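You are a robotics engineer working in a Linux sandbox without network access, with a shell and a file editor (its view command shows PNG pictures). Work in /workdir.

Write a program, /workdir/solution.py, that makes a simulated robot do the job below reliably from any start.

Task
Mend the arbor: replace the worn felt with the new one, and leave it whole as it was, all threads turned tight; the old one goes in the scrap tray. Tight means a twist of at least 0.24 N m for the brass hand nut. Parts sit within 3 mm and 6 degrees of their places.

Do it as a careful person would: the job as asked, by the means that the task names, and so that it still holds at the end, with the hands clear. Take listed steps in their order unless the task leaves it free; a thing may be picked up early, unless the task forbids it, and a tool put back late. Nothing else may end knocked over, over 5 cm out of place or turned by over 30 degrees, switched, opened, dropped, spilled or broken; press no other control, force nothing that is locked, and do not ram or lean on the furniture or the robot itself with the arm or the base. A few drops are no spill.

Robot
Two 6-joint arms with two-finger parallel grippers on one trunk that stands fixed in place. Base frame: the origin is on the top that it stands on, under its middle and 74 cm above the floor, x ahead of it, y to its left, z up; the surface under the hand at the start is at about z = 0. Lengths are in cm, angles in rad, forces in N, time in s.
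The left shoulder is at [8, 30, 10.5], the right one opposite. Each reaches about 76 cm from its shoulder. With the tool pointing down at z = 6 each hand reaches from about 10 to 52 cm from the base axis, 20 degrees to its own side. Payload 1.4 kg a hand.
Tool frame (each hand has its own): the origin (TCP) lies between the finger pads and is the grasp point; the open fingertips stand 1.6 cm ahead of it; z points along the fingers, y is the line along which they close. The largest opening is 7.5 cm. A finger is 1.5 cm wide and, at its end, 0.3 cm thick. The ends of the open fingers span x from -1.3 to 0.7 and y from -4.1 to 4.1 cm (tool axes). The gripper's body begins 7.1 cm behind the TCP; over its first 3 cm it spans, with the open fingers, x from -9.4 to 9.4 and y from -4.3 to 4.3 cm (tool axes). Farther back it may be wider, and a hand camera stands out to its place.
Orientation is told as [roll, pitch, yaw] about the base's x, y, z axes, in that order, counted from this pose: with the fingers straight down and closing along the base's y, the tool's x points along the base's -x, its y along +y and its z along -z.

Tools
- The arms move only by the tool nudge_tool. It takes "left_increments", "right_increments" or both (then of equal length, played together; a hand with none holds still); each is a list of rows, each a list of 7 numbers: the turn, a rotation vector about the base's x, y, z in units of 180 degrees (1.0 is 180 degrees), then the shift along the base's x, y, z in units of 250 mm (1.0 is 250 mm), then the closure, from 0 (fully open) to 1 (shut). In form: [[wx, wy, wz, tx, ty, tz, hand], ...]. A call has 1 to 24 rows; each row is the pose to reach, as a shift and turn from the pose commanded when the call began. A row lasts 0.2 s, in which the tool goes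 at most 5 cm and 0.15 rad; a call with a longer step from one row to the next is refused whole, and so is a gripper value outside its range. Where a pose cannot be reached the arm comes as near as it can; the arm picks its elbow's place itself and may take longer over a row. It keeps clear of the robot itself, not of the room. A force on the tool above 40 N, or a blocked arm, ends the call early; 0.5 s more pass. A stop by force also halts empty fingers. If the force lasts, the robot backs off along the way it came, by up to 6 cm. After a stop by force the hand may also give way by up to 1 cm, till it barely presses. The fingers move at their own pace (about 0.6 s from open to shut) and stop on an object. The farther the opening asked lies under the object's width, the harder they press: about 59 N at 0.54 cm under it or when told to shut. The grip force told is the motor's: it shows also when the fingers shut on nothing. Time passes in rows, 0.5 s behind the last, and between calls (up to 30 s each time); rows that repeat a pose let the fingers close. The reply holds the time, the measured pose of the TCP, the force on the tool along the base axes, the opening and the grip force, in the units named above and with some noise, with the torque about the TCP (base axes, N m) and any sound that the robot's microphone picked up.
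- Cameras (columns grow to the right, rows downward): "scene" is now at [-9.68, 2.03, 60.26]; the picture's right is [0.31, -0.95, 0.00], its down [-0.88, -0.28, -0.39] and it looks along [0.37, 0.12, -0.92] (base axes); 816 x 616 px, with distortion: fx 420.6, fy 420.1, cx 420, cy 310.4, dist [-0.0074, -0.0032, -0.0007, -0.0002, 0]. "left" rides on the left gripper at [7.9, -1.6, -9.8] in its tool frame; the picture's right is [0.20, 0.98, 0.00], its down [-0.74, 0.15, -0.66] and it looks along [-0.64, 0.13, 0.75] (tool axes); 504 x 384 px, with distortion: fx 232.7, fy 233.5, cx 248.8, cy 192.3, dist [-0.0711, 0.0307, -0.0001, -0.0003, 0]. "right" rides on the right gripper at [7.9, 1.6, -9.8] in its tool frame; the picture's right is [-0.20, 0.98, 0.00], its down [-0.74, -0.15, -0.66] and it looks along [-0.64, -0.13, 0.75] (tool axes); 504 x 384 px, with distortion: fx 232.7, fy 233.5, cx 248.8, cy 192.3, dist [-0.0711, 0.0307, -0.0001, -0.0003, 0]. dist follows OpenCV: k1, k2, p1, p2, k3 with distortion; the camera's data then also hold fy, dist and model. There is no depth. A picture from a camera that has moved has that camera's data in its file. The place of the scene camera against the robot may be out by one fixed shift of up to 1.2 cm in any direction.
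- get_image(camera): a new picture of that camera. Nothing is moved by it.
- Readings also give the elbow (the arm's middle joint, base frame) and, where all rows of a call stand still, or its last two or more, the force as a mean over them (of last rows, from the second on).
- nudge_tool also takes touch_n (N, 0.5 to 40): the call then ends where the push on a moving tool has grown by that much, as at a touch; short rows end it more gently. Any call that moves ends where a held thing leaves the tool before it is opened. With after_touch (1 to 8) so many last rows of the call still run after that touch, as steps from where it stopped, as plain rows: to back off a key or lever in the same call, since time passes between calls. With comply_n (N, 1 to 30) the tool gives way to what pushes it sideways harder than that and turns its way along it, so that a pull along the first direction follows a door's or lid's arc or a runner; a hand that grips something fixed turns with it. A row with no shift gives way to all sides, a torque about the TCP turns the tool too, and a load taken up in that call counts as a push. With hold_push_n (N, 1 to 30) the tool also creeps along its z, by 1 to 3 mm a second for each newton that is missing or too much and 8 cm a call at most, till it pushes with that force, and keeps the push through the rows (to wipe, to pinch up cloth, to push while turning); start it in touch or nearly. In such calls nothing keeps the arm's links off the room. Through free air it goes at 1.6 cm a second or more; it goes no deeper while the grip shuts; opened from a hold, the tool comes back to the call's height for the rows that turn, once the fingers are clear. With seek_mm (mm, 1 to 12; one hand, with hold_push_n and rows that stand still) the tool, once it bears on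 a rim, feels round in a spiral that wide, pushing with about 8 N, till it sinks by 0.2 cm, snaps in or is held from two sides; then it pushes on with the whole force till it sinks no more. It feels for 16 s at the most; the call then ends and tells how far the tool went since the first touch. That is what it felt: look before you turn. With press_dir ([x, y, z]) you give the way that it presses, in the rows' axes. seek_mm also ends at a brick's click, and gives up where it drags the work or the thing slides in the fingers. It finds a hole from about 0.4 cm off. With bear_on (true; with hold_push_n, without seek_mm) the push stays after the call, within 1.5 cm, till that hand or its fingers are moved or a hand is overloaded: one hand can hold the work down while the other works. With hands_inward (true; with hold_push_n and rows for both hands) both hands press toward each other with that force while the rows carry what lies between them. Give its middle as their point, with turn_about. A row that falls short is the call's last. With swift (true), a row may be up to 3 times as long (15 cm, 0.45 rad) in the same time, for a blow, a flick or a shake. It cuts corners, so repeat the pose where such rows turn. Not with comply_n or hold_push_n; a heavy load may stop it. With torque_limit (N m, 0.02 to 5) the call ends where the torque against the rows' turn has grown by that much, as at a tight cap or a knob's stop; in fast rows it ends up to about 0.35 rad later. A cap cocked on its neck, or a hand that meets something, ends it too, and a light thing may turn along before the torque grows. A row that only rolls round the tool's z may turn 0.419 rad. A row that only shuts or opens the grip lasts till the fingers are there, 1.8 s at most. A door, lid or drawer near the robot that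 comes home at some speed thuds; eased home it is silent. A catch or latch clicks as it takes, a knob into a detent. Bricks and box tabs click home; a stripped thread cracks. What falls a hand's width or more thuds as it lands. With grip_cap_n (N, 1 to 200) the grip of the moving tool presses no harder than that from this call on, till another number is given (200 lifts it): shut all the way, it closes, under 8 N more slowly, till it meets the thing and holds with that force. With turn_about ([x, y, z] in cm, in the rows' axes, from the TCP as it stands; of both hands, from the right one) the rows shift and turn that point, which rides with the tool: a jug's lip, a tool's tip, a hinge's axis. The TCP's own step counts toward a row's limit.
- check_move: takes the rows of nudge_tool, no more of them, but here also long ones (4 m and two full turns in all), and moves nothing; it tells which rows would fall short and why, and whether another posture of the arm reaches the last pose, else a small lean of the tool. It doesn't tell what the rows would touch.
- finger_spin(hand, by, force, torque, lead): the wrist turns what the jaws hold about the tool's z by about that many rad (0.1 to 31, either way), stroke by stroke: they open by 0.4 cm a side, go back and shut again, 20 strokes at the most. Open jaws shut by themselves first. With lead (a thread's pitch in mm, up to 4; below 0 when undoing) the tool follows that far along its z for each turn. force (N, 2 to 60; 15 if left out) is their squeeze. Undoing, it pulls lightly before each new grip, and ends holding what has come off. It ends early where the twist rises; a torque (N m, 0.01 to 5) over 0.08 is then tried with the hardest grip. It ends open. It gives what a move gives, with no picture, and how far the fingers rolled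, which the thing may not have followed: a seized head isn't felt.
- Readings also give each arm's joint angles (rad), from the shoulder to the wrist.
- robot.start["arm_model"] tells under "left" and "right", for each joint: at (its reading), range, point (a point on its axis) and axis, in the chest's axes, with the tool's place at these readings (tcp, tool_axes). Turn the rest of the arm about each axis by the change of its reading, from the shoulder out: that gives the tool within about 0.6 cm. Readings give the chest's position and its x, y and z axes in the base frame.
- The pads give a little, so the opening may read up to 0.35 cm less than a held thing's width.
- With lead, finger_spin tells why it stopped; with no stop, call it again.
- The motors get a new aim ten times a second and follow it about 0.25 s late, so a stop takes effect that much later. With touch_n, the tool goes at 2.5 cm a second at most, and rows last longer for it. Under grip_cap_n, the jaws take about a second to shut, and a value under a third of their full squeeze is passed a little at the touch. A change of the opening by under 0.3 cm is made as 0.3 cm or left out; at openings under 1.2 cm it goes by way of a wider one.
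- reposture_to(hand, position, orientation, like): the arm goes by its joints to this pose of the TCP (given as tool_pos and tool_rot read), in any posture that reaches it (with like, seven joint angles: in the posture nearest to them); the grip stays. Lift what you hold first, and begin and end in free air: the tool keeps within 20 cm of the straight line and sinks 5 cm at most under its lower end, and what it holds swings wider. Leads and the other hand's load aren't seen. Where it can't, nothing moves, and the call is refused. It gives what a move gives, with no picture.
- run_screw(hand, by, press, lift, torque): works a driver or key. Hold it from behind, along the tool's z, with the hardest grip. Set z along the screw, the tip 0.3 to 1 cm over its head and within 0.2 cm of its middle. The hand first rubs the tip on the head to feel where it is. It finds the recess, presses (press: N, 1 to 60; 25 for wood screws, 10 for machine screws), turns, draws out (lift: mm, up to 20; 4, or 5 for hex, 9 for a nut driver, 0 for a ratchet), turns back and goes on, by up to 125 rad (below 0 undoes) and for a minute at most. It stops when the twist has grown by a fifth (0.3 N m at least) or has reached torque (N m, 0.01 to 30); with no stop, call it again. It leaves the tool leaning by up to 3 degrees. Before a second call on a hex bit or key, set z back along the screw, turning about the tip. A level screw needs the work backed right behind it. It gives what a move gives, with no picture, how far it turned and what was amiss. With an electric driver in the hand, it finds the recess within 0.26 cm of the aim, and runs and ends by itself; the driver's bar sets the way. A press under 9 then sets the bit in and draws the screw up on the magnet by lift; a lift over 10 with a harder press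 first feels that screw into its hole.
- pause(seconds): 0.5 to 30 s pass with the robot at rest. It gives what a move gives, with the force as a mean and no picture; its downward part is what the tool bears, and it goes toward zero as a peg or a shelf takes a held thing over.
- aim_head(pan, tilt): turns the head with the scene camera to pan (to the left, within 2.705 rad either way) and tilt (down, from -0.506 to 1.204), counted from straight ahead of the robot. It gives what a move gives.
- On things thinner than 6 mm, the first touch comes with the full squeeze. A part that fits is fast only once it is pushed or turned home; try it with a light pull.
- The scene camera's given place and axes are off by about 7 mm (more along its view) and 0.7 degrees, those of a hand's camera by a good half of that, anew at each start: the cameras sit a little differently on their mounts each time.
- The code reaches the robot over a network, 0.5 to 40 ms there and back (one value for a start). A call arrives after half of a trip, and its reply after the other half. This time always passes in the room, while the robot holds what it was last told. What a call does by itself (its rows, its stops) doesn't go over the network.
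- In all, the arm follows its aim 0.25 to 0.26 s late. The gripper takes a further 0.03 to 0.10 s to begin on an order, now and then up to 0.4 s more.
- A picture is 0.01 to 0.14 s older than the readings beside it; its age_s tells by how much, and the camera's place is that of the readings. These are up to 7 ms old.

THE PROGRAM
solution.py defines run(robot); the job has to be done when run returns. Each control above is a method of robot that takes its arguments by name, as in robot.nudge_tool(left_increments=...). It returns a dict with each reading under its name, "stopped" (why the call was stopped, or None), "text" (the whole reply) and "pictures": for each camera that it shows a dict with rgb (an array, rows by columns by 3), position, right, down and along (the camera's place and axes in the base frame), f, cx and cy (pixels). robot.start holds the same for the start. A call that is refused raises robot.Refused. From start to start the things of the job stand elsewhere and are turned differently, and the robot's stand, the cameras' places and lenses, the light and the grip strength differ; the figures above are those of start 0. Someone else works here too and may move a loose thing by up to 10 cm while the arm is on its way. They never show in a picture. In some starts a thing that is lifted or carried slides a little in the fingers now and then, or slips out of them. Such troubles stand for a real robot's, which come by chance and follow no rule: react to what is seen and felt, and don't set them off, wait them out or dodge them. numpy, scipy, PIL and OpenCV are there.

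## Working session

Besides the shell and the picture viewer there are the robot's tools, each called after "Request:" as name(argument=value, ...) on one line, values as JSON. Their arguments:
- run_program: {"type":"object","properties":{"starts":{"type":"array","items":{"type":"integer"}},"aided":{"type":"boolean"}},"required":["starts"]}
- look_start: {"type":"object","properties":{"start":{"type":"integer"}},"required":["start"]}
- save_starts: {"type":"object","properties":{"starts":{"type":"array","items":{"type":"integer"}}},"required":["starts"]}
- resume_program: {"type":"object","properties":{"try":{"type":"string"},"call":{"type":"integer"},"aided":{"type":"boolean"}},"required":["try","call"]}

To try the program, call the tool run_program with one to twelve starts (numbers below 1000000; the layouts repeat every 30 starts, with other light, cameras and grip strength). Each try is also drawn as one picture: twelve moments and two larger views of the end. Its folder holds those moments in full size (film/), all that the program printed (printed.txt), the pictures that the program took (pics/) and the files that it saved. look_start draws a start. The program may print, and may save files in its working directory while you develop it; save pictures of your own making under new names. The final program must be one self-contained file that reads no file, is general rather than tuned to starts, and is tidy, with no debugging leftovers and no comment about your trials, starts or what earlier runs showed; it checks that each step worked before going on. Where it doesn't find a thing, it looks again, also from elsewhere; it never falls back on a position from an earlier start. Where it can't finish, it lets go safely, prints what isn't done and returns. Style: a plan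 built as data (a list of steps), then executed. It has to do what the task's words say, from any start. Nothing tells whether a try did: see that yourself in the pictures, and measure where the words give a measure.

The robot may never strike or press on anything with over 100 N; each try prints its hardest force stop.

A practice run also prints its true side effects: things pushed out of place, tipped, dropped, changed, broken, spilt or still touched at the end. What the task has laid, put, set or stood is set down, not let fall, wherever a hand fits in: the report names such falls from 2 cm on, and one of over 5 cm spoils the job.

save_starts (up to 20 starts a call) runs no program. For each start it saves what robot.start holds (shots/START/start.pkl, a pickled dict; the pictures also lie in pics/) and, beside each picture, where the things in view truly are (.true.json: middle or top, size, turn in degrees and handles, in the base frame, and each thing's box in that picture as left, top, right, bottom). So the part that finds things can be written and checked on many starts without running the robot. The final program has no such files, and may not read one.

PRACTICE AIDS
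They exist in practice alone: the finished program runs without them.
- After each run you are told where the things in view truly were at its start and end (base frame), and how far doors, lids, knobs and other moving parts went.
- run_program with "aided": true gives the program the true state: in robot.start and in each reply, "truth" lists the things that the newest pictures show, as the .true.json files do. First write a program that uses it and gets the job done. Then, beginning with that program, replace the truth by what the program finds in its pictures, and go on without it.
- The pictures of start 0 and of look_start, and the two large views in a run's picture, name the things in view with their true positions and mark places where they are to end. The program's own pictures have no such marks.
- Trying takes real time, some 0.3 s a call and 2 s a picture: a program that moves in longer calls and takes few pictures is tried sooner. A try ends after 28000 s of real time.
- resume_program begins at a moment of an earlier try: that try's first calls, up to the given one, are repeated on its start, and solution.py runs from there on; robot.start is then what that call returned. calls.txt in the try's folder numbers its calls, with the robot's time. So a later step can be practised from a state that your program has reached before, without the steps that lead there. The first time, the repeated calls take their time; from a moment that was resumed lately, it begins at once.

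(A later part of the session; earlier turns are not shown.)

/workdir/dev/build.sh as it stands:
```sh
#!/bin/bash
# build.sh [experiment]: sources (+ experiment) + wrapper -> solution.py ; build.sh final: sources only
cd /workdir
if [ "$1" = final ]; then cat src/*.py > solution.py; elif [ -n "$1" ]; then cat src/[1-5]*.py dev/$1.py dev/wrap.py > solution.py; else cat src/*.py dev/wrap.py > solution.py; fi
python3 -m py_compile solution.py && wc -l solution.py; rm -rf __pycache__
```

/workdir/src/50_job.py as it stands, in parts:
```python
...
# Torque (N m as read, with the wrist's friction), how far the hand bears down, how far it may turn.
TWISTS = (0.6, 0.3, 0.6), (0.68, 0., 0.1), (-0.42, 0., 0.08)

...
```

```bash
cd /workdir; cat src/10_geometry.py src/30_arm.py src/60_plan.py
```

```text
"""Replace the worn felt on the polishing arbor. Lengths in cm, angles in rad, forces in N."""
from collections import namedtuple
from contextlib import suppress
from copy import copy
from functools import cached_property
from itertools import product

import cv2
import numpy as np
from scipy.sparse.csgraph import dijkstra
from scipy.spatial.transform import Rotation

# ---------------------------------------------------------------- shapes

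Colour = namedtuple('Colour', 'tint tolerance')  # as View.tint gives it, less the mat's
MAT = Colour((-0.1, 0., 0.), (0.6, 0.07, 0.09))
BRASS = Colour((0., 0.38, -0.58), (0.8, 0.2, 0.28))
STEEL = Colour((0.25, 0.15, 0.13), (0.7, 0.09, 0.12))
SOOT = Colour((-0.7, 0.2, 0.), (0.5, 0.14, 0.15))
CREAM = Colour((0.8, 0.21, -0.01), (0.5, 0.1, 0.11))
PAPER = Colour((0.7, 0.18, 0.06), (0.45, 0.08, 0.08))
ORANGE = Colour((-0.3, 0.93, -0.85), (1.2, 0.38, 0.8))
BLUE = Colour((-0.2, -0.04, 0.21), (0.6, 0.1, 0.11))

Part = namedtuple('Part', 'name colour radius height wall hole seat grip_depth soft')
NUT = Part('brass hand nut', BRASS, 1.825, 1.9, 1.38, 0.63, 12.0, 1.45, False)
FLANGE = Part('steel flange', STEEL, 2.135, 1.1, 1.03, 0.625, 10.9, 0.85, False)
WORN_FELT = Part('worn felt', SOOT, 2.91, 2.5, 2.44, 0.64, 8.4, 1.8, True)
NEW_FELT = Part('new felt', CREAM, 2.91, 2.5, 2.44, 0.64, 8.4, 1.8, True)
RIM_BEVEL, HOLE_BEVEL = 0.07, 0.11

PLATE = np.array([4.5, 5.5, 1.22])
BOLT_X, BOLT_Y, BOLT_RADIUS, BOLT_LOW, BOLT_TOP = 3.3, 4.3, 0.675, 1.39, 1.54
COLLAR_RADIUS, COLLAR_TOP = 2.25, 5.56
SPINDLE_RADIUS, SPINDLE_TOP = 0.58, 13.4
THREAD_PITCH = 0.175
TRAY = np.array([6.5, 6.0, 3.0])
TRAY_FLOOR = 0.4
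LEAFLET_HALF_WIDTH, LEAFLET_LENGTH, LEAFLET_LEAN = 21., 29.7, 0.47

OPENING = 7.5
FINGER_REACH = 1.6
FINGER_EDGE = np.array([[-4.39, 0.18, -2.66], [-0.66, -0.04, 1.36], [0.51, 0.01, 1.58],
                        [0.54, 0.28, 1.60], [0.59, 0.74, -1.19], [0.60, 2.51, -5.43]])
UP = np.array([0., 0., 1.])
TOOL_DOWN = np.diag([-1., 1., -1.])


class Pose(namedtuple('Pose', 'p R')):
    """A rigid placement: position p and axes R (columns)."""

    def __matmul__(self, other):
        return Pose(self.p + self.R @ other.p, self.R @ other.R)

    def __call__(self, points):
        return np.asarray(points, float) @ self.R.T + self.p

    @property
    def inverse(self):
        return Pose(-self.R.T @ self.p, self.R.T)

    def moved(self, shift, turn=(0, 0, 0), pivot=None):
        pivot = self.p if pivot is None else pivot
        R = rotation(turn)
        return Pose(pivot + R @ (self.p - pivot) + shift, R @ self.R)

    def way_to(self, other):
        return other.p - self.p, Rotation.from_matrix(other.R @ self.R.T).as_rotvec()


def rotation(vector):
    return Rotation.from_rotvec(vector).as_matrix()


def square_up(matrix):
    u, _, vt = np.linalg.svd(matrix)
    return u @ vt


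def upright(position, yaw=0.):
    return Pose(np.array(position, float), rotation(yaw * UP))


def pointing_down(position, yaw):
    return Pose(np.array(position, float), rotation(yaw * UP) @ TOOL_DOWN)


def levelled(pose, height=0.):
    return upright([*pose.p[:2], height], heading(pose.R[:, 0]))


def heading(vector):
    return np.arctan2(vector[..., 1], vector[..., 0])


def wrap(angle):
    return (angle + np.pi) % (2 * np.pi) - np.pi


def line(a, b, n):
    a, b = np.array(a, float), np.array(b, float)
    share = (np.arange(n) + 0.5) / n
    return np.c_[a + share[:, None] * (b - a), np.tile((b - a) / np.linalg.norm(b - a), (n, 1))]


def circle(x, y, z, radius, n):
    angle = np.linspace(0, 2 * np.pi, n, endpoint=False)
    c, s, zero = np.cos(angle), np.sin(angle), np.zeros(n)
    return np.c_[x + radius * c, y + radius * s, z + zero, -s, c, zero]


def rectangle(x, y, z, n, corner=0.):
    sides = [line([k * x, corner - y, z], [k * x, y - corner, z], n) for k in (-1, 1)]
    return np.vstack(sides + [line([corner - x, k * y, z], [x - corner, k * y, z], n) for k in (-1, 1)])


def grid(xs, ys, step, z=0.):
    x, y = np.meshgrid(np.arange(xs[0], xs[1] + 1e-6, step), np.arange(ys[0], ys[1] + 1e-6, step))
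    return np.c_[x.ravel(), y.ravel(), np.full(x.size, z)]


def flanks(low, high, radius, eye, n):
    """The two lines along which an upright cylinder ends as seen from the eye."""
    half = np.arccos(min(1, radius / np.hypot(*eye[:2])))
    ends = [radius * np.array([np.cos(a), np.sin(a)]) for a in heading(eye) + np.array([-half, half])]
    return np.vstack([line([*end, low], [*end, high], n) for end in ends])


def unhidden(edges, eye, solids):
    """The edge points (rows of place and direction) that no cylinder (x, y, low, high, radius) hides."""
    point = edges[:, :3]
    ray = eye - point
    ray[:, 2] = np.where(np.abs(ray[:, 2]) < 1e-6, 1e-6, ray[:, 2])
    seen = np.ones(len(point), bool)
    for x, y, low, high, radius in solids:
        ends = np.clip((np.array([[low + 0.04], [high - 0.04]]) - point[:, 2]) / ray[:, 2], 0, 1)
        first, last = ends.min(0), ends.max(0)
        off = point[:, :2] - [x, y]
        nearest = np.clip(-(off * ray[:, :2]).sum(1) / ((ray[:, :2] ** 2).sum(1) + 1e-9), first, last)
        seen &= (last == first) | (np.linalg.norm(off + nearest[:, None] * ray[:, :2], axis=1) > radius - 0.04)
    return edges[seen]


def wall_edges(part, top, eye):
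    """The edges of a part's outer wall, and the solid that this wall is."""
    low, high = top - part.wall, top - RIM_BEVEL
    edges = [circle(0, 0, high, part.radius, 64), circle(0, 0, low, part.radius, 56), flanks(low, high, part.radius, eye, int(2 * part.wall))]
    return np.vstack(edges), (0, 0, low, high, part.radius)


def hole_edges(part, top, eye):
    """The mouth of a part's hole, and what shows of its other end."""
    mouth, end = (circle(0, 0, z, part.hole, 20) for z in (top - HOLE_BEVEL, top - part.height + HOLE_BEVEL))
    ray = eye - end[:, :3]
    at_mouth = end[:, :2] + ray[:, :2] / ray[:, 2:] * (part.height - 2 * HOLE_BEVEL)
    return np.vstack([mouth, end[np.linalg.norm(at_mouth, axis=1) < part.hole - 0.15]])


def part_outline(part, squash=1.):
    """Outline of a loose part about the middle of its top face, squashed along its y."""
    def outline(eye):
        edges, solid = wall_edges(part, 0, eye)
        return np.vstack([unhidden(edges, eye, [solid]), hole_edges(part, 0, eye)]) * np.tile([1, squash, 1], 2)
    return outline


def arbor_outline(stack, low=0., high=np.inf):
    """Outline of the arbor about the foot of its axis; stack maps its parts to the heights of their tops."""
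    stack = dict(stack)

    def outline(eye):
        x, y, z = PLATE
        edges = [circle(0, 0, COLLAR_TOP, COLLAR_RADIUS, 40), rectangle(x, y, z, 15, 0.7)]
        solids = [(0, 0, z, 3, 2.6), (0, 0, 3, COLLAR_TOP, COLLAR_RADIUS), (0, 0, COLLAR_TOP, 7.8, 1.3),
                  (0, 0, 7.8, NEW_FELT.seat, FLANGE.radius), (0, 0, NEW_FELT.seat, 13, SPINDLE_RADIUS)]
        for bolt in product((-BOLT_X, BOLT_X), (-BOLT_Y, BOLT_Y)):
            edges += [circle(*bolt, top, BOLT_RADIUS, 12) for top in (BOLT_LOW, BOLT_TOP)]
            solids.append((*bolt, z, BOLT_TOP, BOLT_RADIUS))
        for wall, solid in (wall_edges(part, top, eye) for part, top in stack.items()):
            edges.append(wall)
            solids.append(solid)
        if not stack:
            edges.append(circle(0, 0, NEW_FELT.seat, FLANGE.radius, 56))
        if NUT not in stack:
            bare = max([NEW_FELT.seat, *stack.values()])
            edges += [circle(0, 0, SPINDLE_TOP, 0.53, 16), flanks(bare, 13, SPINDLE_RADIUS, eye, 6)]
        edges = unhidden(np.vstack(edges), eye, solids)
        if NUT in stack:
            edges = np.vstack([edges, hole_edges(NUT, stack[NUT], eye)])
        return edges[(edges[:, 2] >= low) & (edges[:, 2] <= high)]
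    return outline


def tray_outline(eye):
    return rectangle(*TRAY, 24, 1.2)


def on_leaflet(across, up):
    """A point of the leaflet's face, from the middle of its foot; the leaflet leans back along x."""
    return [up * np.sin(LEAFLET_LEAN), across, up * np.cos(LEAFLET_LEAN)]


def leaflet_corners(margin=0.):
    half, low, high = LEAFLET_HALF_WIDTH + margin, -margin, LEAFLET_LENGTH + margin
    return np.array([on_leaflet(*corner) for corner in ((-half, low), (half, low), (half, high), (-half, high))])


def leaflet_border(margin=0., n=30):
    corners = leaflet_corners(margin)
    return np.vstack([line(a, b, n) for a, b in zip(corners, np.roll(corners, 1, 0))])


def finger_outline(gap):
    pieces = []
    for side in (-1, 1):
        corner = (FINGER_EDGE + [0, gap / 2, 0]) * [1, side, 1]
        pieces += [line(a, b, n) for a, b, n in zip(corner, corner[1:], (24, 5, 2, 12, 18))]
    return lambda eye: np.vstack(pieces)



# ---------------------------------------------------------------- the left arm

class Trouble(Exception):
    """Something did not go as it should."""


class Slip(Trouble):
    """The part has left the fingers."""


class Askew(Trouble):
    """The part has to be laid down and taken anew."""


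def damped_solve(matrices, vectors):
    across = matrices.transpose(0, 2, 1)
    return np.linalg.solve(across @ matrices + 0.1 * np.eye(6), across @ vectors[..., None])[..., 0]


def in_steps(poses, length, angle):
    """The poses, with so many between them that no step shifts or turns by more than this."""
    path = poses[:1]
    for start, end in zip(poses, poses[1:]):
        shift, turn = start.way_to(end)
        count = int(np.ceil(max(np.linalg.norm(shift) / length, np.linalg.norm(turn) / angle, 1e-6)))
        path += [start.moved(shift * k / count, turn * k / count) for k in range(1, count + 1)]
    return path


class Chain:
    """Kinematics of the arm, for many postures at once."""

    def __init__(self, start):
        model = start['arm_model']['left']
        chest = Pose(np.array(start['chest position']), np.array(start['chest axes']).T)
        self.used = np.linalg.norm(model['axis'], axis=1) > 0.5
        self.rest = np.array(model['at'])[self.used]
        self.low, self.high = np.array(model['range'])[self.used].T
        self.points = chest(model['point'])[self.used]
        axes = np.array(model['axis'])[self.used] @ chest.R.T
        self.axes = axes / np.linalg.norm(axes, axis=1, keepdims=True)
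        self.tool = chest @ Pose(np.array(model['tcp']), square_up(np.array(model['tool_axes']).T))

    def forward(self, angles):
        """The tool's places and axes, and how they change with each joint."""
        shift, R = np.zeros((len(angles), 3)), np.tile(np.eye(3), (len(angles), 1, 1))
        points, axes = [], []
        for point, axis, angle in zip(self.points, self.axes, (angles - self.rest).T):
            points.append(R @ point + shift)
            axes.append(R @ axis)
            R = R @ rotation(angle[:, None] * axis)
            shift = points[-1] - R @ point
        places = R @ self.tool.p + shift
        slopes = np.concatenate([np.cross(axes, places - points), axes], 2).transpose(1, 2, 0)
        return places, R @ self.tool.R, slopes

    def misfit(self, angles, places, axes):
        now, now_axes, slopes = self.forward(angles)
        return np.c_[places - now, Rotation.from_matrix(axes @ now_axes.transpose(0, 2, 1)).as_rotvec()], slopes

    def bearing(self, places):
        return heading(places - self.points[0])

    def inverse(self, places, axes, offsets=0., margin=-1.):
        """Joint angles for tool poses that point about downward, and whether they meet them.

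        Where a joint comes within the margin of its end, the tool keeps its place and leans.
        """
        bearing, low, high = self.bearing(places), self.low + margin, self.high - margin
        angles = np.tile(self.rest, (len(places), 1))
        angles[:, 0], angles[:, 5] = -bearing, wrap(heading(-axes[:, :, 0]) - bearing)
        weight = np.repeat([1., 3.], 3)
        for _ in range(30):
            error, slopes = self.misfit(angles + offsets, places, axes)
            slopes *= weight[:, None]
            step = damped_solve(slopes, error * weight)
            free = np.where(step > 0, angles < high, angles > low)
            step = damped_solve(slopes * free[:, None], error * weight)
            angles = np.clip(angles + step / np.maximum(1, np.abs(step).max(1, keepdims=True) / 0.5), low, high)
            if np.abs(step).max() < 1e-5:
                break
        return angles, (np.linalg.norm(error[:, :3], axis=1) < 0.1) & (np.linalg.norm(error[:, 3:], axis=1) < 0.15)


class Hand:
    """The left hand. Its poses are true ones: sightings of the arbor teach it how its readings are off."""
    DOUBT = np.r_[np.radians([1.5, 1.5, 1.5, 2.5, 2.5, 2.5]), 1.3, 1.3, 0.6]
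    NOISE = np.repeat([0.08, 0.005], 3)
    DITHER = np.outer([12, 12, -9, -9, 6, 6, -4, -4, 2, 0], [1, 1, -1, 1, 1, 1]) / 1000
    ROWS = 24

    def __init__(self, robot):
        self.robot, self.chain = robot, Chain(robot.start)
        self.joint_offsets, self.base_offset, self.sightings = np.zeros(6), np.zeros(3), []
        self.take(robot.start)
        self.closure, self.mat = 1 - min(1, self.gap / OPENING), None
        self.told_mount = self.mount = self.read.inverse @ camera_pose(robot.start['pictures']['left'])

    def take(self, reply):
        self.read = Pose(np.array(reply['left_tool_pos']), Rotation.from_euler('xyz', reply['left_tool_rot']).as_matrix() @ TOOL_DOWN)
        self.gap, self.force, self.moment = reply['left_finger_gap'], np.array(reply['left_force']), np.array(reply['left_moment'])

    @property
    def joints(self):
        return self.chain.inverse(self.read.p[None], self.read.R[None])[0]

    @property
    def tool(self):
        return self.tool_at(self.joints)

    def tool_at(self, joints):
        places, axes, _ = self.chain.forward(joints + self.joint_offsets)
        return Pose(places[0] + self.base_offset, axes[0])

    def joints_for(self, places, axes):
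        """The joint readings at these poses, and whether they are within reach."""
        return self.chain.inverse(places - self.base_offset, axes, self.joint_offsets, 0.025)

    def nearest(self, pose):
        return self.tool_at(self.joints_for(pose.p[None], pose.R[None])[0])

    def as_read(self, poses, dither=False):
        """The readings at these poses. A dying shake of the joints at the end frees them of their friction."""
        angles, _ = self.joints_for(np.array([pose.p for pose in poses]), np.array([pose.R for pose in poses]))
        if dither:
            angles = np.vstack([angles, angles[-1] + self.DITHER])
        return [Pose(*pose) for pose in zip(*self.chain.forward(angles)[:2])]

    def learn(self, true_tool):
        """Refit the offsets to all sightings, with this one of where the tool is now."""
        self.sightings.append((self.joints[0], *true_tool))
        angles, places, axes = (np.array(column) for column in zip(*self.sightings))
        trust = 1 / self.NOISE / max(1, len(angles) / 6) ** 0.5
        for _ in range(3):
            offsets = np.r_[self.joint_offsets, self.base_offset]
            error, slopes = self.chain.misfit(angles + self.joint_offsets, places - self.base_offset, axes)
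            slopes = np.concatenate([slopes, np.tile(np.eye(6, 3), (len(angles), 1, 1))], 2)
            matrix = np.vstack([*(slopes * trust[:, None]), np.diag(1 / self.DOUBT)])
            offsets += np.linalg.lstsq(matrix, np.r_[(error * trust).ravel(), -offsets / self.DOUBT], rcond=None)[0]
            self.joint_offsets, self.base_offset = offsets[:6], offsets[6:]

    def picture(self):
        picture = self.robot.get_image(camera='left')['pictures']['left']
        self.read = camera_pose(picture) @ self.told_mount.inverse
        return picture

    def look(self):
        """A new view from the hand, without what the hand itself hides."""
        view = View(self.picture(), self.tool @ self.mount, self.mat)
        cover_hand(view, self.tool, self.gap)
        return view

    def rows(self, origin, readings):
        ways = (origin.way_to(reading) for reading in readings)
        return [[*map(float, turn / np.pi), *map(float, shift / 25), float(self.closure)] for shift, turn in ways]

    def can_follow(self, poses):
        rows = self.rows(self.read, self.as_read(poses))
        return 'fall short' not in self.robot.check_move(left_increments=rows)['text']

    def send(self, rows, **options):
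        reply = self.robot.nudge_tool(left_increments=rows, **options)
        self.take(reply)
        if 'left the tool' in reply['text']:
            raise Slip('the part slipped out of the fingers')
        return reply['stopped']

    def follow(self, poses, pace=3., dither=False, **options):
        """Go through the poses in straight lines, at so many cm a row. Returns why it stopped early."""
        path = in_steps([self.tool, *poses], pace, 0.144)
        readings = in_steps([self.read, *self.as_read(path[1:], dither)], 4.8, 0.149)
        for first in range(0, len(readings) - 1, self.ROWS):
            stopped = self.send(self.rows(readings[first], readings[first + 1:first + 1 + self.ROWS]), **options)
            if stopped:
                return stopped
        return None

    def go(self, *poses, **options):
        stopped = self.follow(poses, **options)
        if stopped:
            raise Trouble(f'the arm was stopped ({stopped})')

    def rise(self, height, **options):
        self.go(self.tool.moved(height * UP), **options)

    def shut(self, force):
        self.closure = 1.
        self.send(self.rows(self.read, [self.read]), grip_cap_n=force)

    def open(self, gap=OPENING):
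        self.closure = 1 - min(1, gap / OPENING)
        self.send(self.rows(self.read, [self.read]))


# ---------------------------------------------------------------- the plan

PLAN = [
    ('find the things on the bench', Job.survey),
    ('calibrate the hand over the arbor', Job.calibrate),
    ('unscrew the nut and lay it aside', Job.lay_aside, NUT),
    ('take off the flange and lay it aside', Job.lay_aside, FLANGE),
    ('put the worn felt in the scrap tray', Job.scrap, WORN_FELT),
    ('put the new felt on the spindle', Job.slip_on, NEW_FELT),
    ('put the flange back', Job.slip_on, FLANGE),
    ('screw the nut down', Job.screw_on, NUT),
    ('tighten the nut', Job.tighten, NUT),
    ('take the hand away', Job.withdraw),
]
ATTEMPTS = 6


def carry_out(job, name, action, *parts):
    """Try a step until it has worked; returns whether it has."""
    trouble = None
    for _ in range(ATTEMPTS):
        try:
            if trouble:
                job.recover(trouble)
            action(job, *parts)
            return True
        except (Trouble, job.robot.Refused) as error:
            trouble = error
            print(f'{name}: {error}')
    return False


def run(robot):
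    job = Job(robot)
    for done, step in enumerate(PLAN):
        if not carry_out(job, *step):
            job.give_up()
            print('Not done:', '; '.join(name for name, *_ in PLAN[done:]))
            return
    print('The arbor is mended.')
```

```bash
cd /workdir; cat dev/wrap.py dev/x6.py dev/tight.py dev/edit.py; for r in runs/034*; do echo $r; tail -3 $r/printed.txt; done; python3 dev/tight.py 034
```

```text
# ======== development wrapper
import pickle, time, traceback, sys
np.set_printoptions(precision=2, suppress=True, linewidth=200)
LOG, TRACE, TRUTH = [], [], {}
RESUME = None
UNDO = True
def say(*a):
    TRACE.append(' '.join(str(x) for x in a))
class Logged:
    def __init__(s, robot):
        s.robot, s.start, s.Refused = robot, robot.start, robot.Refused
        s.old = pickle.load(open(RESUME[0], 'rb'))[:RESUME[1] + 1] if RESUME else []
        if s.old: s.start = s.old[0][2]
        LOG.append(('start', {}, s.start))
    def __getattr__(s, name):
        def call(**kw):
            if len(LOG) < len(s.old):
                assert s.old[len(LOG)][0] == name, (len(LOG), name, s.old[len(LOG)][0]); r = s.old[len(LOG)][2]
            else: r = getattr(s.robot, name)(**kw)
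            LOG.append((name, kw, r))
            for t in r.get('truth', []): TRUTH[t['name']] = t
            if name == 'nudge_tool':
                rows = kw['left_increments']; e = np.array(rows[-1])
                extra = [l for l in r['text'].split('\n') if not l.startswith(('right', 'left_', 'chest', 'head', 't:', 'left joints'))]
                say(' ' * DEPTH[0], '#%d' % (len(LOG) - 1), 't%.0f' % r['t'], 'n%d' % len(rows), 'd', e[3:6] * 25, 'w%.2f' % (e[2] * np.pi), '->', np.array(r['left_tool_pos']), 'yaw%.3f' % r['left_tool_rot'][2], 'F', r['left_force'], 'Mz', r['left_moment'][2], 'gap', r['left_finger_gap'], *extra)
            elif name == 'get_image':
                tr = [(t['name'][:5], t['centre'], t['tilt']) for t in r.get('truth', []) if t['name'] in ('brass hand nut', 'steel flange', 'worn felt', 'new felt')]
                if tr != LAST[0]: say(' ' * DEPTH[0], '#%d' % (len(LOG) - 1), 'pic', kw['camera'], [t for t in tr if t not in LAST[0]])
                else: say(' ' * DEPTH[0], '#%d' % (len(LOG) - 1), 'pic', kw['camera'])
                LAST[0] = tr
            elif name == 'check_move' and 'short' in r['text']: say(' ' * DEPTH[0], 'check', r['text'][:130])
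            return r
        return call
DEPTH, LAST, FITS = [0], [[]], []
def brief(x):
    if isinstance(x, Part): return x.name
    if isinstance(x, Pose): return '%s tilt%s' % (x.p, np.degrees(x.R[:2, 2]).round(1))
    if isinstance(x, (tuple, list)) and len(x) < 5: return '(' + ','.join(brief(y) for y in x) + ')'
    if isinstance(x, np.ndarray): return str(x) if x.size < 7 else 'array'
    if isinstance(x, float): return '%.2f' % x
    return str(x) if isinstance(x, (int, str, bool, np.bool_, type(None))) else '.'
def traced(cls, name, quiet):
    f = getattr(cls, name)
    def g(self, *a, **k):
        if not quiet: say(' ' * DEPTH[0] + name, *map(brief, a))
        DEPTH[0] += 1; n = len(FITS)
        try: r = f(self, *a, **k)
        except Trouble as e:
            if not getattr(e, 'said', 0): say(' ' * DEPTH[0], 'TROUBLE in', name, e, FITS[n:][-3:]); e.said = 1
            raise
        finally: DEPTH[0] -= 1
        if name == 'check_grasp': say(' ' * DEPTH[0] + ' grasp', brief(self.grasp), FITS[n:][-3:])
        elif name == 'sight_arbor': say(' ' * DEPTH[0] + ' arbor', brief(self.arbor.inverse @ r), FITS[n:][-3:], 'tool', self.hand.tool.p)
        elif name == 'gauge': say(' ' * DEPTH[0] + ' gauge %.2f' % self.stack.get(a[0], -1), max(FITS[n + 1:]), 'of', len(FITS) - n - 1)
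        elif r is not None and name != 'steer': say(' ' * DEPTH[0] + name, '=', brief(r))
        return r
    setattr(cls, name, g)
for _n, _f in list(vars(Job).items()):
    if type(_f).__name__ == 'function' and _n not in ('__init__', 'solids', 'router', 'tool_for', 'on_axis', 'cover_known', 'overviews', 'spot_tray', 'confirm', 'in_tray', 'is_seated', 'regauge', 'locate', 'bare_place', 'overview', 'aim_over_spindle', 'cover_held', 'views', 'try_travel', 'rise_to', 'spot', 'check_bench', 'map_mat', 'landing', 'fetch'):
        traced(Job, _n, _n in ('check_grasp', 'sight_arbor', 'steer', 'gauge', 'let_go', 'grip'))
JOBS = []
_init = Job.__init__
def _noted_init(self, r): _init(self, r); JOBS.append(self)
Job.__init__ = _noted_init
_fit = View.fit
def _logged_fit(self, outline, *a, **k):
    r = _fit(self, outline, *a, **k); FITS.append((round(r.support, 2), r.count)); SHOWN.append((len(LOG) - 1, self, outline, r)) if KEEP else None
    return r
View.fit = _logged_fit; SHOWN, KEEP = [], False
_find = find
def find(*a, **k):
    n = len(FITS); r = _find(*a, **k)
    if len(FITS) > n: say(' ' * DEPTH[0] + ' find', [c for c, v in globals().items() if v is a[1].colour][0], brief(r), FITS[n:])
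    return r
_run = run
def run(robot):
    t = time.time()
    try:
        _run(Logged(robot))
        if UNDO and JOBS[0].is_seated(NUT) and NEW_FELT in JOBS[0].stack:
            job = JOBS[0]; say('UNDO TEST'); job.robot.pause(seconds=5); job.regrip_nut(job.roll, HARDEST_GRIP); ms = []; fz = []
            for _ in range(14):
                job.turn_nut(0.02); ms.append(job.hand.moment[2]); fz.append(job.hand.force[2])
                if len(ms) > 3 and ms[-1] > min(ms) + 0.15: break
            print('undo', min(ms), ms[-1], len(ms), 'Fz %.0f' % np.mean(fz[:4]), 'nut', TRUTH.get('brass hand nut', {}).get('yaw'), 'twists', sum(l.lstrip().startswith('twist_nut =') for l in TRACE)); job.let_go(); job.withdraw()
    except Exception: say(traceback.format_exc()); print(traceback.format_exc()[-200:])
    finally:
        if not KEEP:
            pickle.dump(LOG, open('log.pkl', 'wb')); open('trace.txt', 'w').write('\n'.join(TRACE) + '\n')
        print('calls', len(LOG), 'real', round(time.time() - t), 'cpu', round(time.process_time()), 'troubles', [l.strip()[:90] for l in TRACE if 'TROUBLE' in l][:6])


def run(robot):
    job = Job(robot); job.survey(); job.calibrate()
    job.regrip_nut(-STROKE / 2); job.turn_nut(STROKE)
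    job.regrip_nut(-STROKE / 2); job.turn_nut(1.5)
    job.screw_on(NUT); job.tighten(NUT); job.withdraw()
    job.stack[NEW_FELT] = job.stack.pop(WORN_FELT)
import sys,re,glob
for d in sys.argv[1:]:
    for f in sorted(glob.glob(f'/workdir/runs/{d}*/trace.txt')):
        L=open(f).read().split('\n')
        try: i=next(k for k,l in enumerate(L) if l.lstrip().startswith('twist_nut'))
        except StopIteration: continue
        print('==',f.split('/')[-2]); cur=[]; fz=[]; ys=[]; head=''
        def flush():
            if cur: print('  ',head,'Fz%.0f'%(sum(fz)/len(fz)),'d%.2f'%(ys[-1]-ys[0]),' '.join(cur if len(cur)<13 else cur[:4]+['..']+cur[-7:]))
        for k,l in enumerate(L[i:],i):
            if 'twist_nut' in l and '=' not in l or 'UNDO' in l: 
                flush(); cur=[]; fz=[]; ys=[]; head=' '.join(l.split()[-3:-1])+':'
            m=re.search(r'yaw(\S+) F \[\S+ \S+ (\S+)\] Mz (\S+) gap (\S+)',l)
            if m and 'turn_nut' in L[k-1]: cur.append('%d'%round(abs(100*float(m.group(3))))); fz.append(float(m.group(2))); ys.append(float(m.group(1)))
        flush()
import re
s=None; path=None
def edit(p):
    global s,path
    save(); path='/workdir/'+p; s=open(path).read()
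def save():
    if path: open(path,'w').write(s)
def sub(a,b):
    global s
    assert s.count(a)==1,(a,s.count(a))
    s=s.replace(a,b)
def method(name,new):
    global s
    m=re.search(r'    def %s\(.*?(?=\n    def |\n    @|\n    # ---|\n\n\S|\Z)'%name,s,re.S)
    assert m,name
    tail='\n' if s[m.end()-1]=='\n' else ''
    s=s[:m.start()]+new.strip('\n')+tail+s[m.end():]
runs/034_start11
undo -0.97 -0.77 12 Fz 0 nut 127.0 twists 6
calls 163 real 339 cpu 7 troubles []
runs/034_start12
undo -1.01 -0.8 11 Fz 0 nut 134.0 twists 7
calls 161 real 316 cpu 7 troubles []
runs/034_start15
undo -1.06 -0.88 8 Fz -2 nut 120.0 twists 7
calls 163 real 335 cpu 7 troubles []
runs/034_start16
undo -0.97 -0.75 12 Fz 2 nut 142.0 twists 4
calls 126 real 290 cpu 6 troubles []
runs/034_start18
undo -0.68 -0.12 6 Fz 1 nut 140.0 twists 7
calls 169 real 334 cpu 7 troubles []
runs/034_start19
undo -0.85 -0.6 11 Fz 0 nut 127.0 twists 5
calls 158 real 321 cpu 8 troubles []
== 034_start11
   0.60 0.30: Fz3 d-0.60 6 2 6 6 .. 6 8 7 11 12 9 11
   0.60 0.30: Fz3 d-0.60 1 3 5 6 .. 12 11 11 9 10 13 15
   0.60 0.30: Fz2 d-0.59 32 19 9 7 .. 52 33 49 60 35 11 35
   0.60 0.30: Fz3 d-0.07 20 44 51 16 65
   0.68 0.00: Fz0 d-0.01 15 37 50 78
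   -0.42 0.00: Fz1 d0.02 9 15 26 43
   UNDO: Fz0 d0.14 11 28 38 75 75 82 97 92 93 89 82 77
== 034_start12
   0.60 0.30: Fz1 d-0.62 8 7 9 8 .. 20 19 9 5 14 7 11
   0.60 0.30: Fz1 d-0.50 9 8 14 9 .. 8 9 19 29 55 59 71
   0.68 0.00: Fz-0 d-0.01 13 27 41 59 67 86
   -0.42 0.00: Fz0 d0.09 3 25 31 32 14 12
   0.60 0.30: Fz2 d-0.14 5 14 10 9 39 55 67
   0.68 0.00: Fz0 d-0.01 10 30 36 49 70
   -0.42 0.00: Fz0 d0.02 15 25 41 46
   UNDO: Fz0 d0.13 16 37 52 57 77 93 95 101 96 88 80
== 034_start15
   0.60 0.30: Fz2 d-0.60 7 9 6 9 .. 10 9 10 19 9 1 9
   0.60 0.30: Fz2 d-0.03 37 56 58 61
   0.68 0.00: Fz0 d-0.13 14 27 40 55 55 50 56 42 38
   0.60 0.30: Fz2 d-0.61 12 7 9 9 .. 25 27 24 25 20 16 7
   0.60 0.30: Fz2 d-0.05 5 29 34 47 57 72
   0.68 0.00: Fz2 d-0.01 16 27 49 61 76
   -0.42 0.00: Fz1 d0.01 9 23 43
   UNDO: Fz-1 d0.04 19 33 39 75 84 84 106 88
== 034_start16
   0.60 0.30: Fz2 d-0.61 44 26 30 8 .. 2 50 60 34 12 12 5
   0.60 0.30: Fz0 d-0.00 24 53 58 73
   0.68 0.00: Fz0 d-0.01 13 35 42 58 77
   -0.42 0.00: Fz1 d0.03 22 22 30 44
   UNDO: Fz2 d0.14 23 31 42 41 69 80 77 85 94 89 97 75
== 034_start18
   0.60 0.30: Fz1 d-0.60 4 7 7 10 .. 17 12 18 6 5 9 8
   0.60 0.30: Fz1 d-0.60 9 8 9 10 .. 8 9 10 12 11 1 11
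   0.60 0.30: Fz3 d-0.03 15 52 56 62
   0.68 0.00: Fz0 d-0.12 18 33 40 55 60 62 55 48 43
   0.60 0.30: Fz2 d-0.40 4 36 9 16 .. 25 37 56 51 59 56 67
   0.68 0.00: Fz0 d-0.01 20 30 49 68 80
   -0.42 0.00: Fz0 d0.02 2 17 27 45
   UNDO: Fz1 d0.09 14 24 37 45 68 12
== 034_start19
   0.60 0.30: Fz2 d-0.62 2 1 5 6 .. 9 16 14 4 6 9 1
   0.60 0.30: Fz2 d-0.61 13 14 4 5 .. 8 0 6 7 10 9 11
   0.60 0.30: Fz3 d-0.59 23 20 24 31 .. 34 36 22 34 48 58 70
   0.68 0.00: Fz1 d-0.01 9 30 49 63 75
   -0.42 0.00: Fz-0 d0.04 3 17 28 38 51
   UNDO: Fz-0 d0.14 15 29 60 69 83 79 85 77 74 70 60
```

```bash
cd /workdir; sed -i 's/^TWISTS = (0.6, 0.3, 0.6)/TWISTS = (0.6, 0.16, 0.6)/' src/50_job.py; grep -n '^TWISTS' src/50_job.py; dev/build.sh x6
```

```text
16:TWISTS = (0.6, 0.16, 0.6), (0.68, 0., 0.1), (-0.42, 0., 0.08)
1399 solution.py
```

Request:
run_program(starts=[11,12,15,16,18,19,20,21], aided=true)

```text
start 11: the program ran to its end; ended at 140 s after 116 calls; force stops 0; side effects: none; picture: runs/035_start11/film.png
truly, at the start (base frame, cm): new felt middle [18.7, 18.3, 1.3], turned 60.0 degrees; steel flange middle [19.0, 7.0, 11.5], turned -90.0 degrees; brass hand nut middle [19.0, 7.0, 12.9], turned -90.0 degrees; worn felt middle [19.0, 7.0, 9.7], turned -90.0 degrees; tray top [15.0, -10.0, 0.4], turned -90.0 degrees; leaflet middle [45.0, 14.6, 13.3], turned -82.0 degrees; gauge holder middle [23.0, 50.0, 2.4], turned -90.0 degrees; black clamp knob middle [9.0, 45.0, 1.1], turned 90.0 degrees; blue gauge arm middle [10.4, 53.0, 1.2], turned -86.0 degrees; scrap tray middle [15.0, -10.0, 1.5], turned -90.0 degrees; leaflet middle [41.9, 68.0, 13.3], turned -90.0 degrees; granite gauge stand middle [18.0, 68.0, 9.1], turned -90.0 degrees
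truly, at the end (base frame, cm): new felt middle [18.7, 18.3, 1.3], turned 60.0 degrees; steel flange middle [19.0, 7.0, 11.4], turned -90.0 degrees; brass hand nut middle [19.0, 7.0, 12.9], turned -161.0 degrees; worn felt middle [19.0, 7.0, 9.6], turned -90.0 degrees; tray top [15.0, -10.0, 0.4], turned -90.0 degrees; scrap tray middle [15.0, -10.0, 1.5], turned -90.0 degrees; leaflet middle [45.0, 14.6, 13.3], turned -82.0 degrees; black clamp knob middle [9.0, 45.0, 1.1], turned 90.0 degrees
undo -0.97 -0.54 9 Fz 1 nut -161.0 twists 4
calls 117 real 294 cpu 6 troubles []

start 12: the program ran to its end; ended at 207 s after 204 calls; force stops 0; side effects: none; picture: runs/035_start12/film.png
truly, at the start (base frame, cm): new felt middle [26.2, -0.5, 1.3], turned -84.0 degrees; steel flange middle [19.0, 7.0, 11.5], turned -90.0 degrees; brass hand nut middle [19.0, 7.0, 12.9], turned -90.0 degrees; worn felt middle [19.0, 7.0, 9.7], turned -90.0 degrees; tray top [15.0, -10.0, 0.4], turned -90.0 degrees; gauge holder middle [23.0, 50.0, 2.4], turned -90.0 degrees; leaflet middle [45.6, 6.7, 13.3], turned -94.0 degrees; black clamp knob middle [9.0, 45.0, 1.1], turned 90.0 degrees; blue gauge arm middle [10.4, 53.0, 1.2], turned -86.0 degrees; scrap tray middle [15.0, -10.0, 1.5], turned -90.0 degrees; leaflet middle [41.9, 68.0, 13.3], turned -90.0 degrees; granite gauge stand middle [18.0, 68.0, 9.1], turned -90.0 degrees
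truly, at the end (base frame, cm): new felt middle [26.2, -0.5, 1.3], turned -84.0 degrees; steel flange middle [19.0, 7.0, 11.4], turned -92.0 degrees; brass hand nut middle [19.0, 7.0, 12.9], turned 133.0 degrees; worn felt middle [19.0, 7.0, 9.6], turned -91.0 degrees; tray top [15.0, -10.0, 0.4], turned -90.0 degrees; scrap tray middle [15.0, -10.0, 1.5], turned -90.0 degrees; leaflet middle [45.6, 6.7, 13.3], turned -94.0 degrees; black clamp knob middle [9.0, 45.0, 1.1], turned 90.0 degrees
undo -1.01 -0.84 11 Fz 2 nut 133.0 twists 8
calls 205 real 456 cpu 7 troubles []

start 15: the program ran to its end; ended at 132 s after 91 calls; force stops 0; side effects: none; picture: runs/035_start15/film.png
truly, at the start (base frame, cm): new felt middle [24.6, 24.1, 1.3], turned 174.0 degrees; steel flange middle [19.0, 7.0, 11.5], turned -90.0 degrees; brass hand nut middle [19.0, 7.0, 12.9], turned -90.0 degrees; worn felt middle [19.0, 7.0, 9.7], turned -90.0 degrees; tray top [15.0, -10.0, 0.4], turned -90.0 degrees; leaflet middle [45.0, 10.8, 13.3], turned -98.0 degrees; gauge holder middle [23.0, 50.0, 2.4], turned -90.0 degrees; black clamp knob middle [9.0, 45.0, 1.1], turned 90.0 degrees; blue gauge arm middle [10.4, 53.0, 1.2], turned -86.0 degrees; scrap tray middle [15.0, -10.0, 1.5], turned -90.0 degrees; leaflet middle [41.9, 68.0, 13.3], turned -90.0 degrees; granite gauge stand middle [18.0, 68.0, 9.1], turned -90.0 degrees
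truly, at the end (base frame, cm): new felt middle [24.6, 24.1, 1.3], turned 174.0 degrees; steel flange middle [19.0, 7.0, 11.4], turned -90.0 degrees; brass hand nut middle [19.0, 7.0, 12.9], turned 180.0 degrees; worn felt middle [19.0, 7.0, 9.6], turned -90.0 degrees; tray top [15.0, -10.0, 0.4], turned -90.0 degrees; scrap tray middle [15.0, -10.0, 1.5], turned -90.0 degrees; leaflet middle [45.0, 10.8, 13.3], turned -98.0 degrees; black clamp knob middle [9.0, 45.0, 1.1], turned 90.0 degrees; dial gauge middle [23.0, 50.0, 6.2], turned -90.0 degrees
undo -0.54 -0.3 8 Fz 1 nut 180.0 twists 3
calls 92 real 251 cpu 5 troubles []

start 16: the program ran to its end; ended at 127 s after 89 calls; force stops 0; side effects: none; picture: runs/035_start16/film.png
truly, at the start (base frame, cm): new felt middle [20.2, 22.0, 1.3], turned 122.0 degrees; steel flange middle [19.0, 7.0, 11.5], turned -90.0 degrees; brass hand nut middle [19.0, 7.0, 12.9], turned -90.0 degrees; worn felt middle [19.0, 7.0, 9.7], turned -90.0 degrees; tray top [15.0, -10.0, 0.4], turned -90.0 degrees; leaflet middle [45.4, 15.7, 13.3], turned -72.0 degrees; dial gauge middle [23.0, 50.0, 6.2], turned -90.0 degrees; gauge holder middle [23.0, 50.0, 2.4], turned -90.0 degrees; black clamp knob middle [9.0, 45.0, 1.1], turned 90.0 degrees; blue gauge arm middle [10.4, 53.0, 1.2], turned -86.0 degrees; scrap tray middle [15.0, -10.0, 1.5], turned -90.0 degrees; leaflet middle [41.9, 68.0, 13.3], turned -90.0 degrees; granite gauge stand middle [18.0, 68.0, 9.1], turned -90.0 degrees
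truly, at the end (base frame, cm): new felt middle [20.2, 22.0, 1.3], turned 122.0 degrees; steel flange middle [19.0, 7.0, 11.4], turned -90.0 degrees; brass hand nut middle [19.0, 7.0, 12.9], turned -160.0 degrees; worn felt middle [19.0, 7.0, 9.6], turned -90.0 degrees; tray top [15.0, -10.0, 0.4], turned -90.0 degrees; scrap tray middle [15.0, -10.0, 1.5], turned -90.0 degrees; leaflet middle [45.4, 15.7, 13.3], turned -72.0 degrees; black clamp knob middle [9.0, 45.0, 1.1], turned 90.0 degrees
undo -0.88 -0.64 7 Fz -0 nut -161.0 twists 3
calls 90 real 243 cpu 5 troubles []

start 18: the program ran to its end; ended at 138 s after 96 calls; force stops 0; side effects: none; picture: runs/035_start18/film.png
truly, at the start (base frame, cm): new felt middle [17.6, 19.5, 1.3], turned 21.0 degrees; steel flange middle [19.0, 7.0, 11.5], turned -90.0 degrees; brass hand nut middle [19.0, 7.0, 12.9], turned -90.0 degrees; worn felt middle [19.0, 7.0, 9.7], turned -90.0 degrees; tray top [15.0, -10.0, 0.4], turned -90.0 degrees; leaflet middle [43.7, 18.0, 13.3], turned -76.0 degrees; gauge holder middle [23.0, 50.0, 2.4], turned -90.0 degrees; black clamp knob middle [9.0, 45.0, 1.1], turned 90.0 degrees; scrap tray middle [15.0, -10.0, 1.5], turned -90.0 degrees; blue gauge arm middle [10.4, 53.0, 1.2], turned -86.0 degrees; leaflet middle [41.9, 68.0, 13.3], turned -90.0 degrees; granite gauge stand middle [18.0, 68.0, 9.1], turned -90.0 degrees
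truly, at the end (base frame, cm): new felt middle [17.6, 19.5, 1.3], turned 21.0 degrees; steel flange middle [19.0, 7.0, 11.4], turned -90.0 degrees; brass hand nut middle [19.0, 7.0, 12.9], turned 166.0 degrees; worn felt middle [19.0, 7.0, 9.6], turned -90.0 degrees; tray top [15.0, -10.0, 0.4], turned -90.0 degrees; scrap tray middle [15.0, -10.0, 1.5], turned -90.0 degrees; leaflet middle [43.7, 18.0, 13.3], turned -76.0 degrees; black clamp knob middle [9.0, 45.0, 1.1], turned 90.0 degrees
undo -0.7 -0.53 7 Fz 0 nut 165.0 twists 3
calls 97 real 296 cpu 6 troubles []

start 19: the program ran to its end; ended at 163 s after 131 calls; force stops 0; side effects: none; picture: runs/035_start19/film.png
truly, at the start (base frame, cm): new felt middle [2.6, 10.6, 1.3], turned -62.0 degrees; steel flange middle [19.0, 7.0, 11.5], turned -90.0 degrees; brass hand nut middle [19.0, 7.0, 12.9], turned -90.0 degrees; worn felt middle [19.0, 7.0, 9.7], turned -90.0 degrees; tray top [15.0, -10.0, 0.4], turned -90.0 degrees; dial gauge middle [23.0, 50.0, 6.2], turned -90.0 degrees; gauge holder middle [23.0, 50.0, 2.4], turned -90.0 degrees; leaflet middle [34.1, -0.9, 13.3], turned -88.0 degrees; scrap tray middle [15.0, -10.0, 1.5], turned -90.0 degrees; black clamp knob middle [9.0, 45.0, 1.1], turned 90.0 degrees; leaflet middle [41.9, 68.0, 13.3], turned -90.0 degrees; blue gauge arm middle [10.4, 53.0, 1.2], turned -86.0 degrees; granite gauge stand middle [18.0, 68.0, 9.1], turned -90.0 degrees
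truly, at the end (base frame, cm): new felt middle [2.6, 10.6, 1.3], turned -62.0 degrees; steel flange middle [19.0, 7.0, 11.4], turned -90.0 degrees; brass hand nut middle [19.0, 7.0, 12.9], turned 160.0 degrees; worn felt middle [19.0, 7.0, 9.6], turned -90.0 degrees; tray top [15.0, -10.0, 0.4], turned -90.0 degrees; leaflet middle [34.1, -0.9, 13.3], turned -88.0 degrees; scrap tray middle [15.0, -10.0, 1.5], turned -90.0 degrees; black clamp knob middle [9.0, 45.0, 1.1], turned 90.0 degrees
undo -0.24 -0.08 8 Fz 2 nut 160.0 twists 6
calls 132 real 343 cpu 8 troubles []

start 20: the program ran to its end; ended at 179 s after 165 calls; force stops 0; side effects: none; picture: runs/035_start20/film.png
truly, at the start (base frame, cm): new felt middle [9.9, 10.1, 1.3], turned 120.0 degrees; steel flange middle [19.0, 7.0, 11.5], turned -90.0 degrees; brass hand nut middle [19.0, 7.0, 12.9], turned -90.0 degrees; worn felt middle [19.0, 7.0, 9.7], turned -90.0 degrees; tray top [15.0, -10.0, 0.4], turned -90.0 degrees; leaflet middle [42.3, 9.7, 13.3], turned -86.0 degrees; gauge holder middle [23.0, 50.0, 2.4], turned -90.0 degrees; black clamp knob middle [9.0, 45.0, 1.1], turned 90.0 degrees; blue gauge arm middle [10.4, 53.0, 1.2], turned -86.0 degrees; scrap tray middle [15.0, -10.0, 1.5], turned -90.0 degrees; leaflet middle [41.9, 68.0, 13.3], turned -90.0 degrees; granite gauge stand middle [18.0, 68.0, 9.1], turned -90.0 degrees
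truly, at the end (base frame, cm): new felt middle [9.9, 10.1, 1.3], turned 120.0 degrees; steel flange middle [19.0, 7.0, 11.4], turned -91.0 degrees; brass hand nut middle [19.0, 7.0, 12.9], turned 159.0 degrees; worn felt middle [19.0, 7.0, 9.6], turned -91.0 degrees; tray top [15.0, -10.0, 0.4], turned -90.0 degrees; scrap tray middle [15.0, -10.0, 1.5], turned -90.0 degrees; leaflet middle [42.3, 9.7, 13.3], turned -86.0 degrees; black clamp knob middle [9.0, 45.0, 1.1], turned 90.0 degrees
undo -1.1 -0.9 11 Fz 1 nut 159.0 twists 6
calls 166 real 374 cpu 6 troubles []

start 21: the program ran to its end; ended at 181 s after 160 calls; force stops 0; side effects: none; picture: runs/035_start21/film.png
truly, at the start (base frame, cm): new felt middle [8.8, 10.5, 1.3], turned 45.0 degrees; steel flange middle [19.0, 7.0, 11.5], turned -90.0 degrees; brass hand nut middle [19.0, 7.0, 12.9], turned -90.0 degrees; worn felt middle [19.0, 7.0, 9.7], turned -90.0 degrees; tray top [15.0, -10.0, 0.4], turned -90.0 degrees; dial gauge middle [23.0, 50.0, 6.2], turned -90.0 degrees; leaflet middle [39.0, 3.4, 13.3], turned -82.0 degrees; gauge holder middle [23.0, 50.0, 2.4], turned -90.0 degrees; scrap tray middle [15.0, -10.0, 1.5], turned -90.0 degrees; black clamp knob middle [9.0, 45.0, 1.1], turned 90.0 degrees; leaflet middle [41.9, 68.0, 13.3], turned -90.0 degrees; blue gauge arm middle [10.4, 53.0, 1.2], turned -86.0 degrees; granite gauge stand middle [18.0, 68.0, 9.1], turned -90.0 degrees
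truly, at the end (base frame, cm): new felt middle [8.8, 10.5, 1.3], turned 45.0 degrees; steel flange middle [19.0, 7.0, 11.4], turned -90.0 degrees; brass hand nut middle [19.0, 7.0, 12.9], turned 168.0 degrees; worn felt middle [19.0, 7.0, 9.6], turned -90.0 degrees; tray top [15.0, -10.0, 0.4], turned -90.0 degrees; leaflet middle [39.1, 3.4, 13.3], turned -83.0 degrees; scrap tray middle [15.0, -10.0, 1.5], turned -90.0 degrees; black clamp knob middle [9.0, 45.0, 1.1], turned 90.0 degrees
undo -1.01 -0.85 9 Fz 1 nut 168.0 twists 9
calls 161 real 380 cpu 7 troubles []
```

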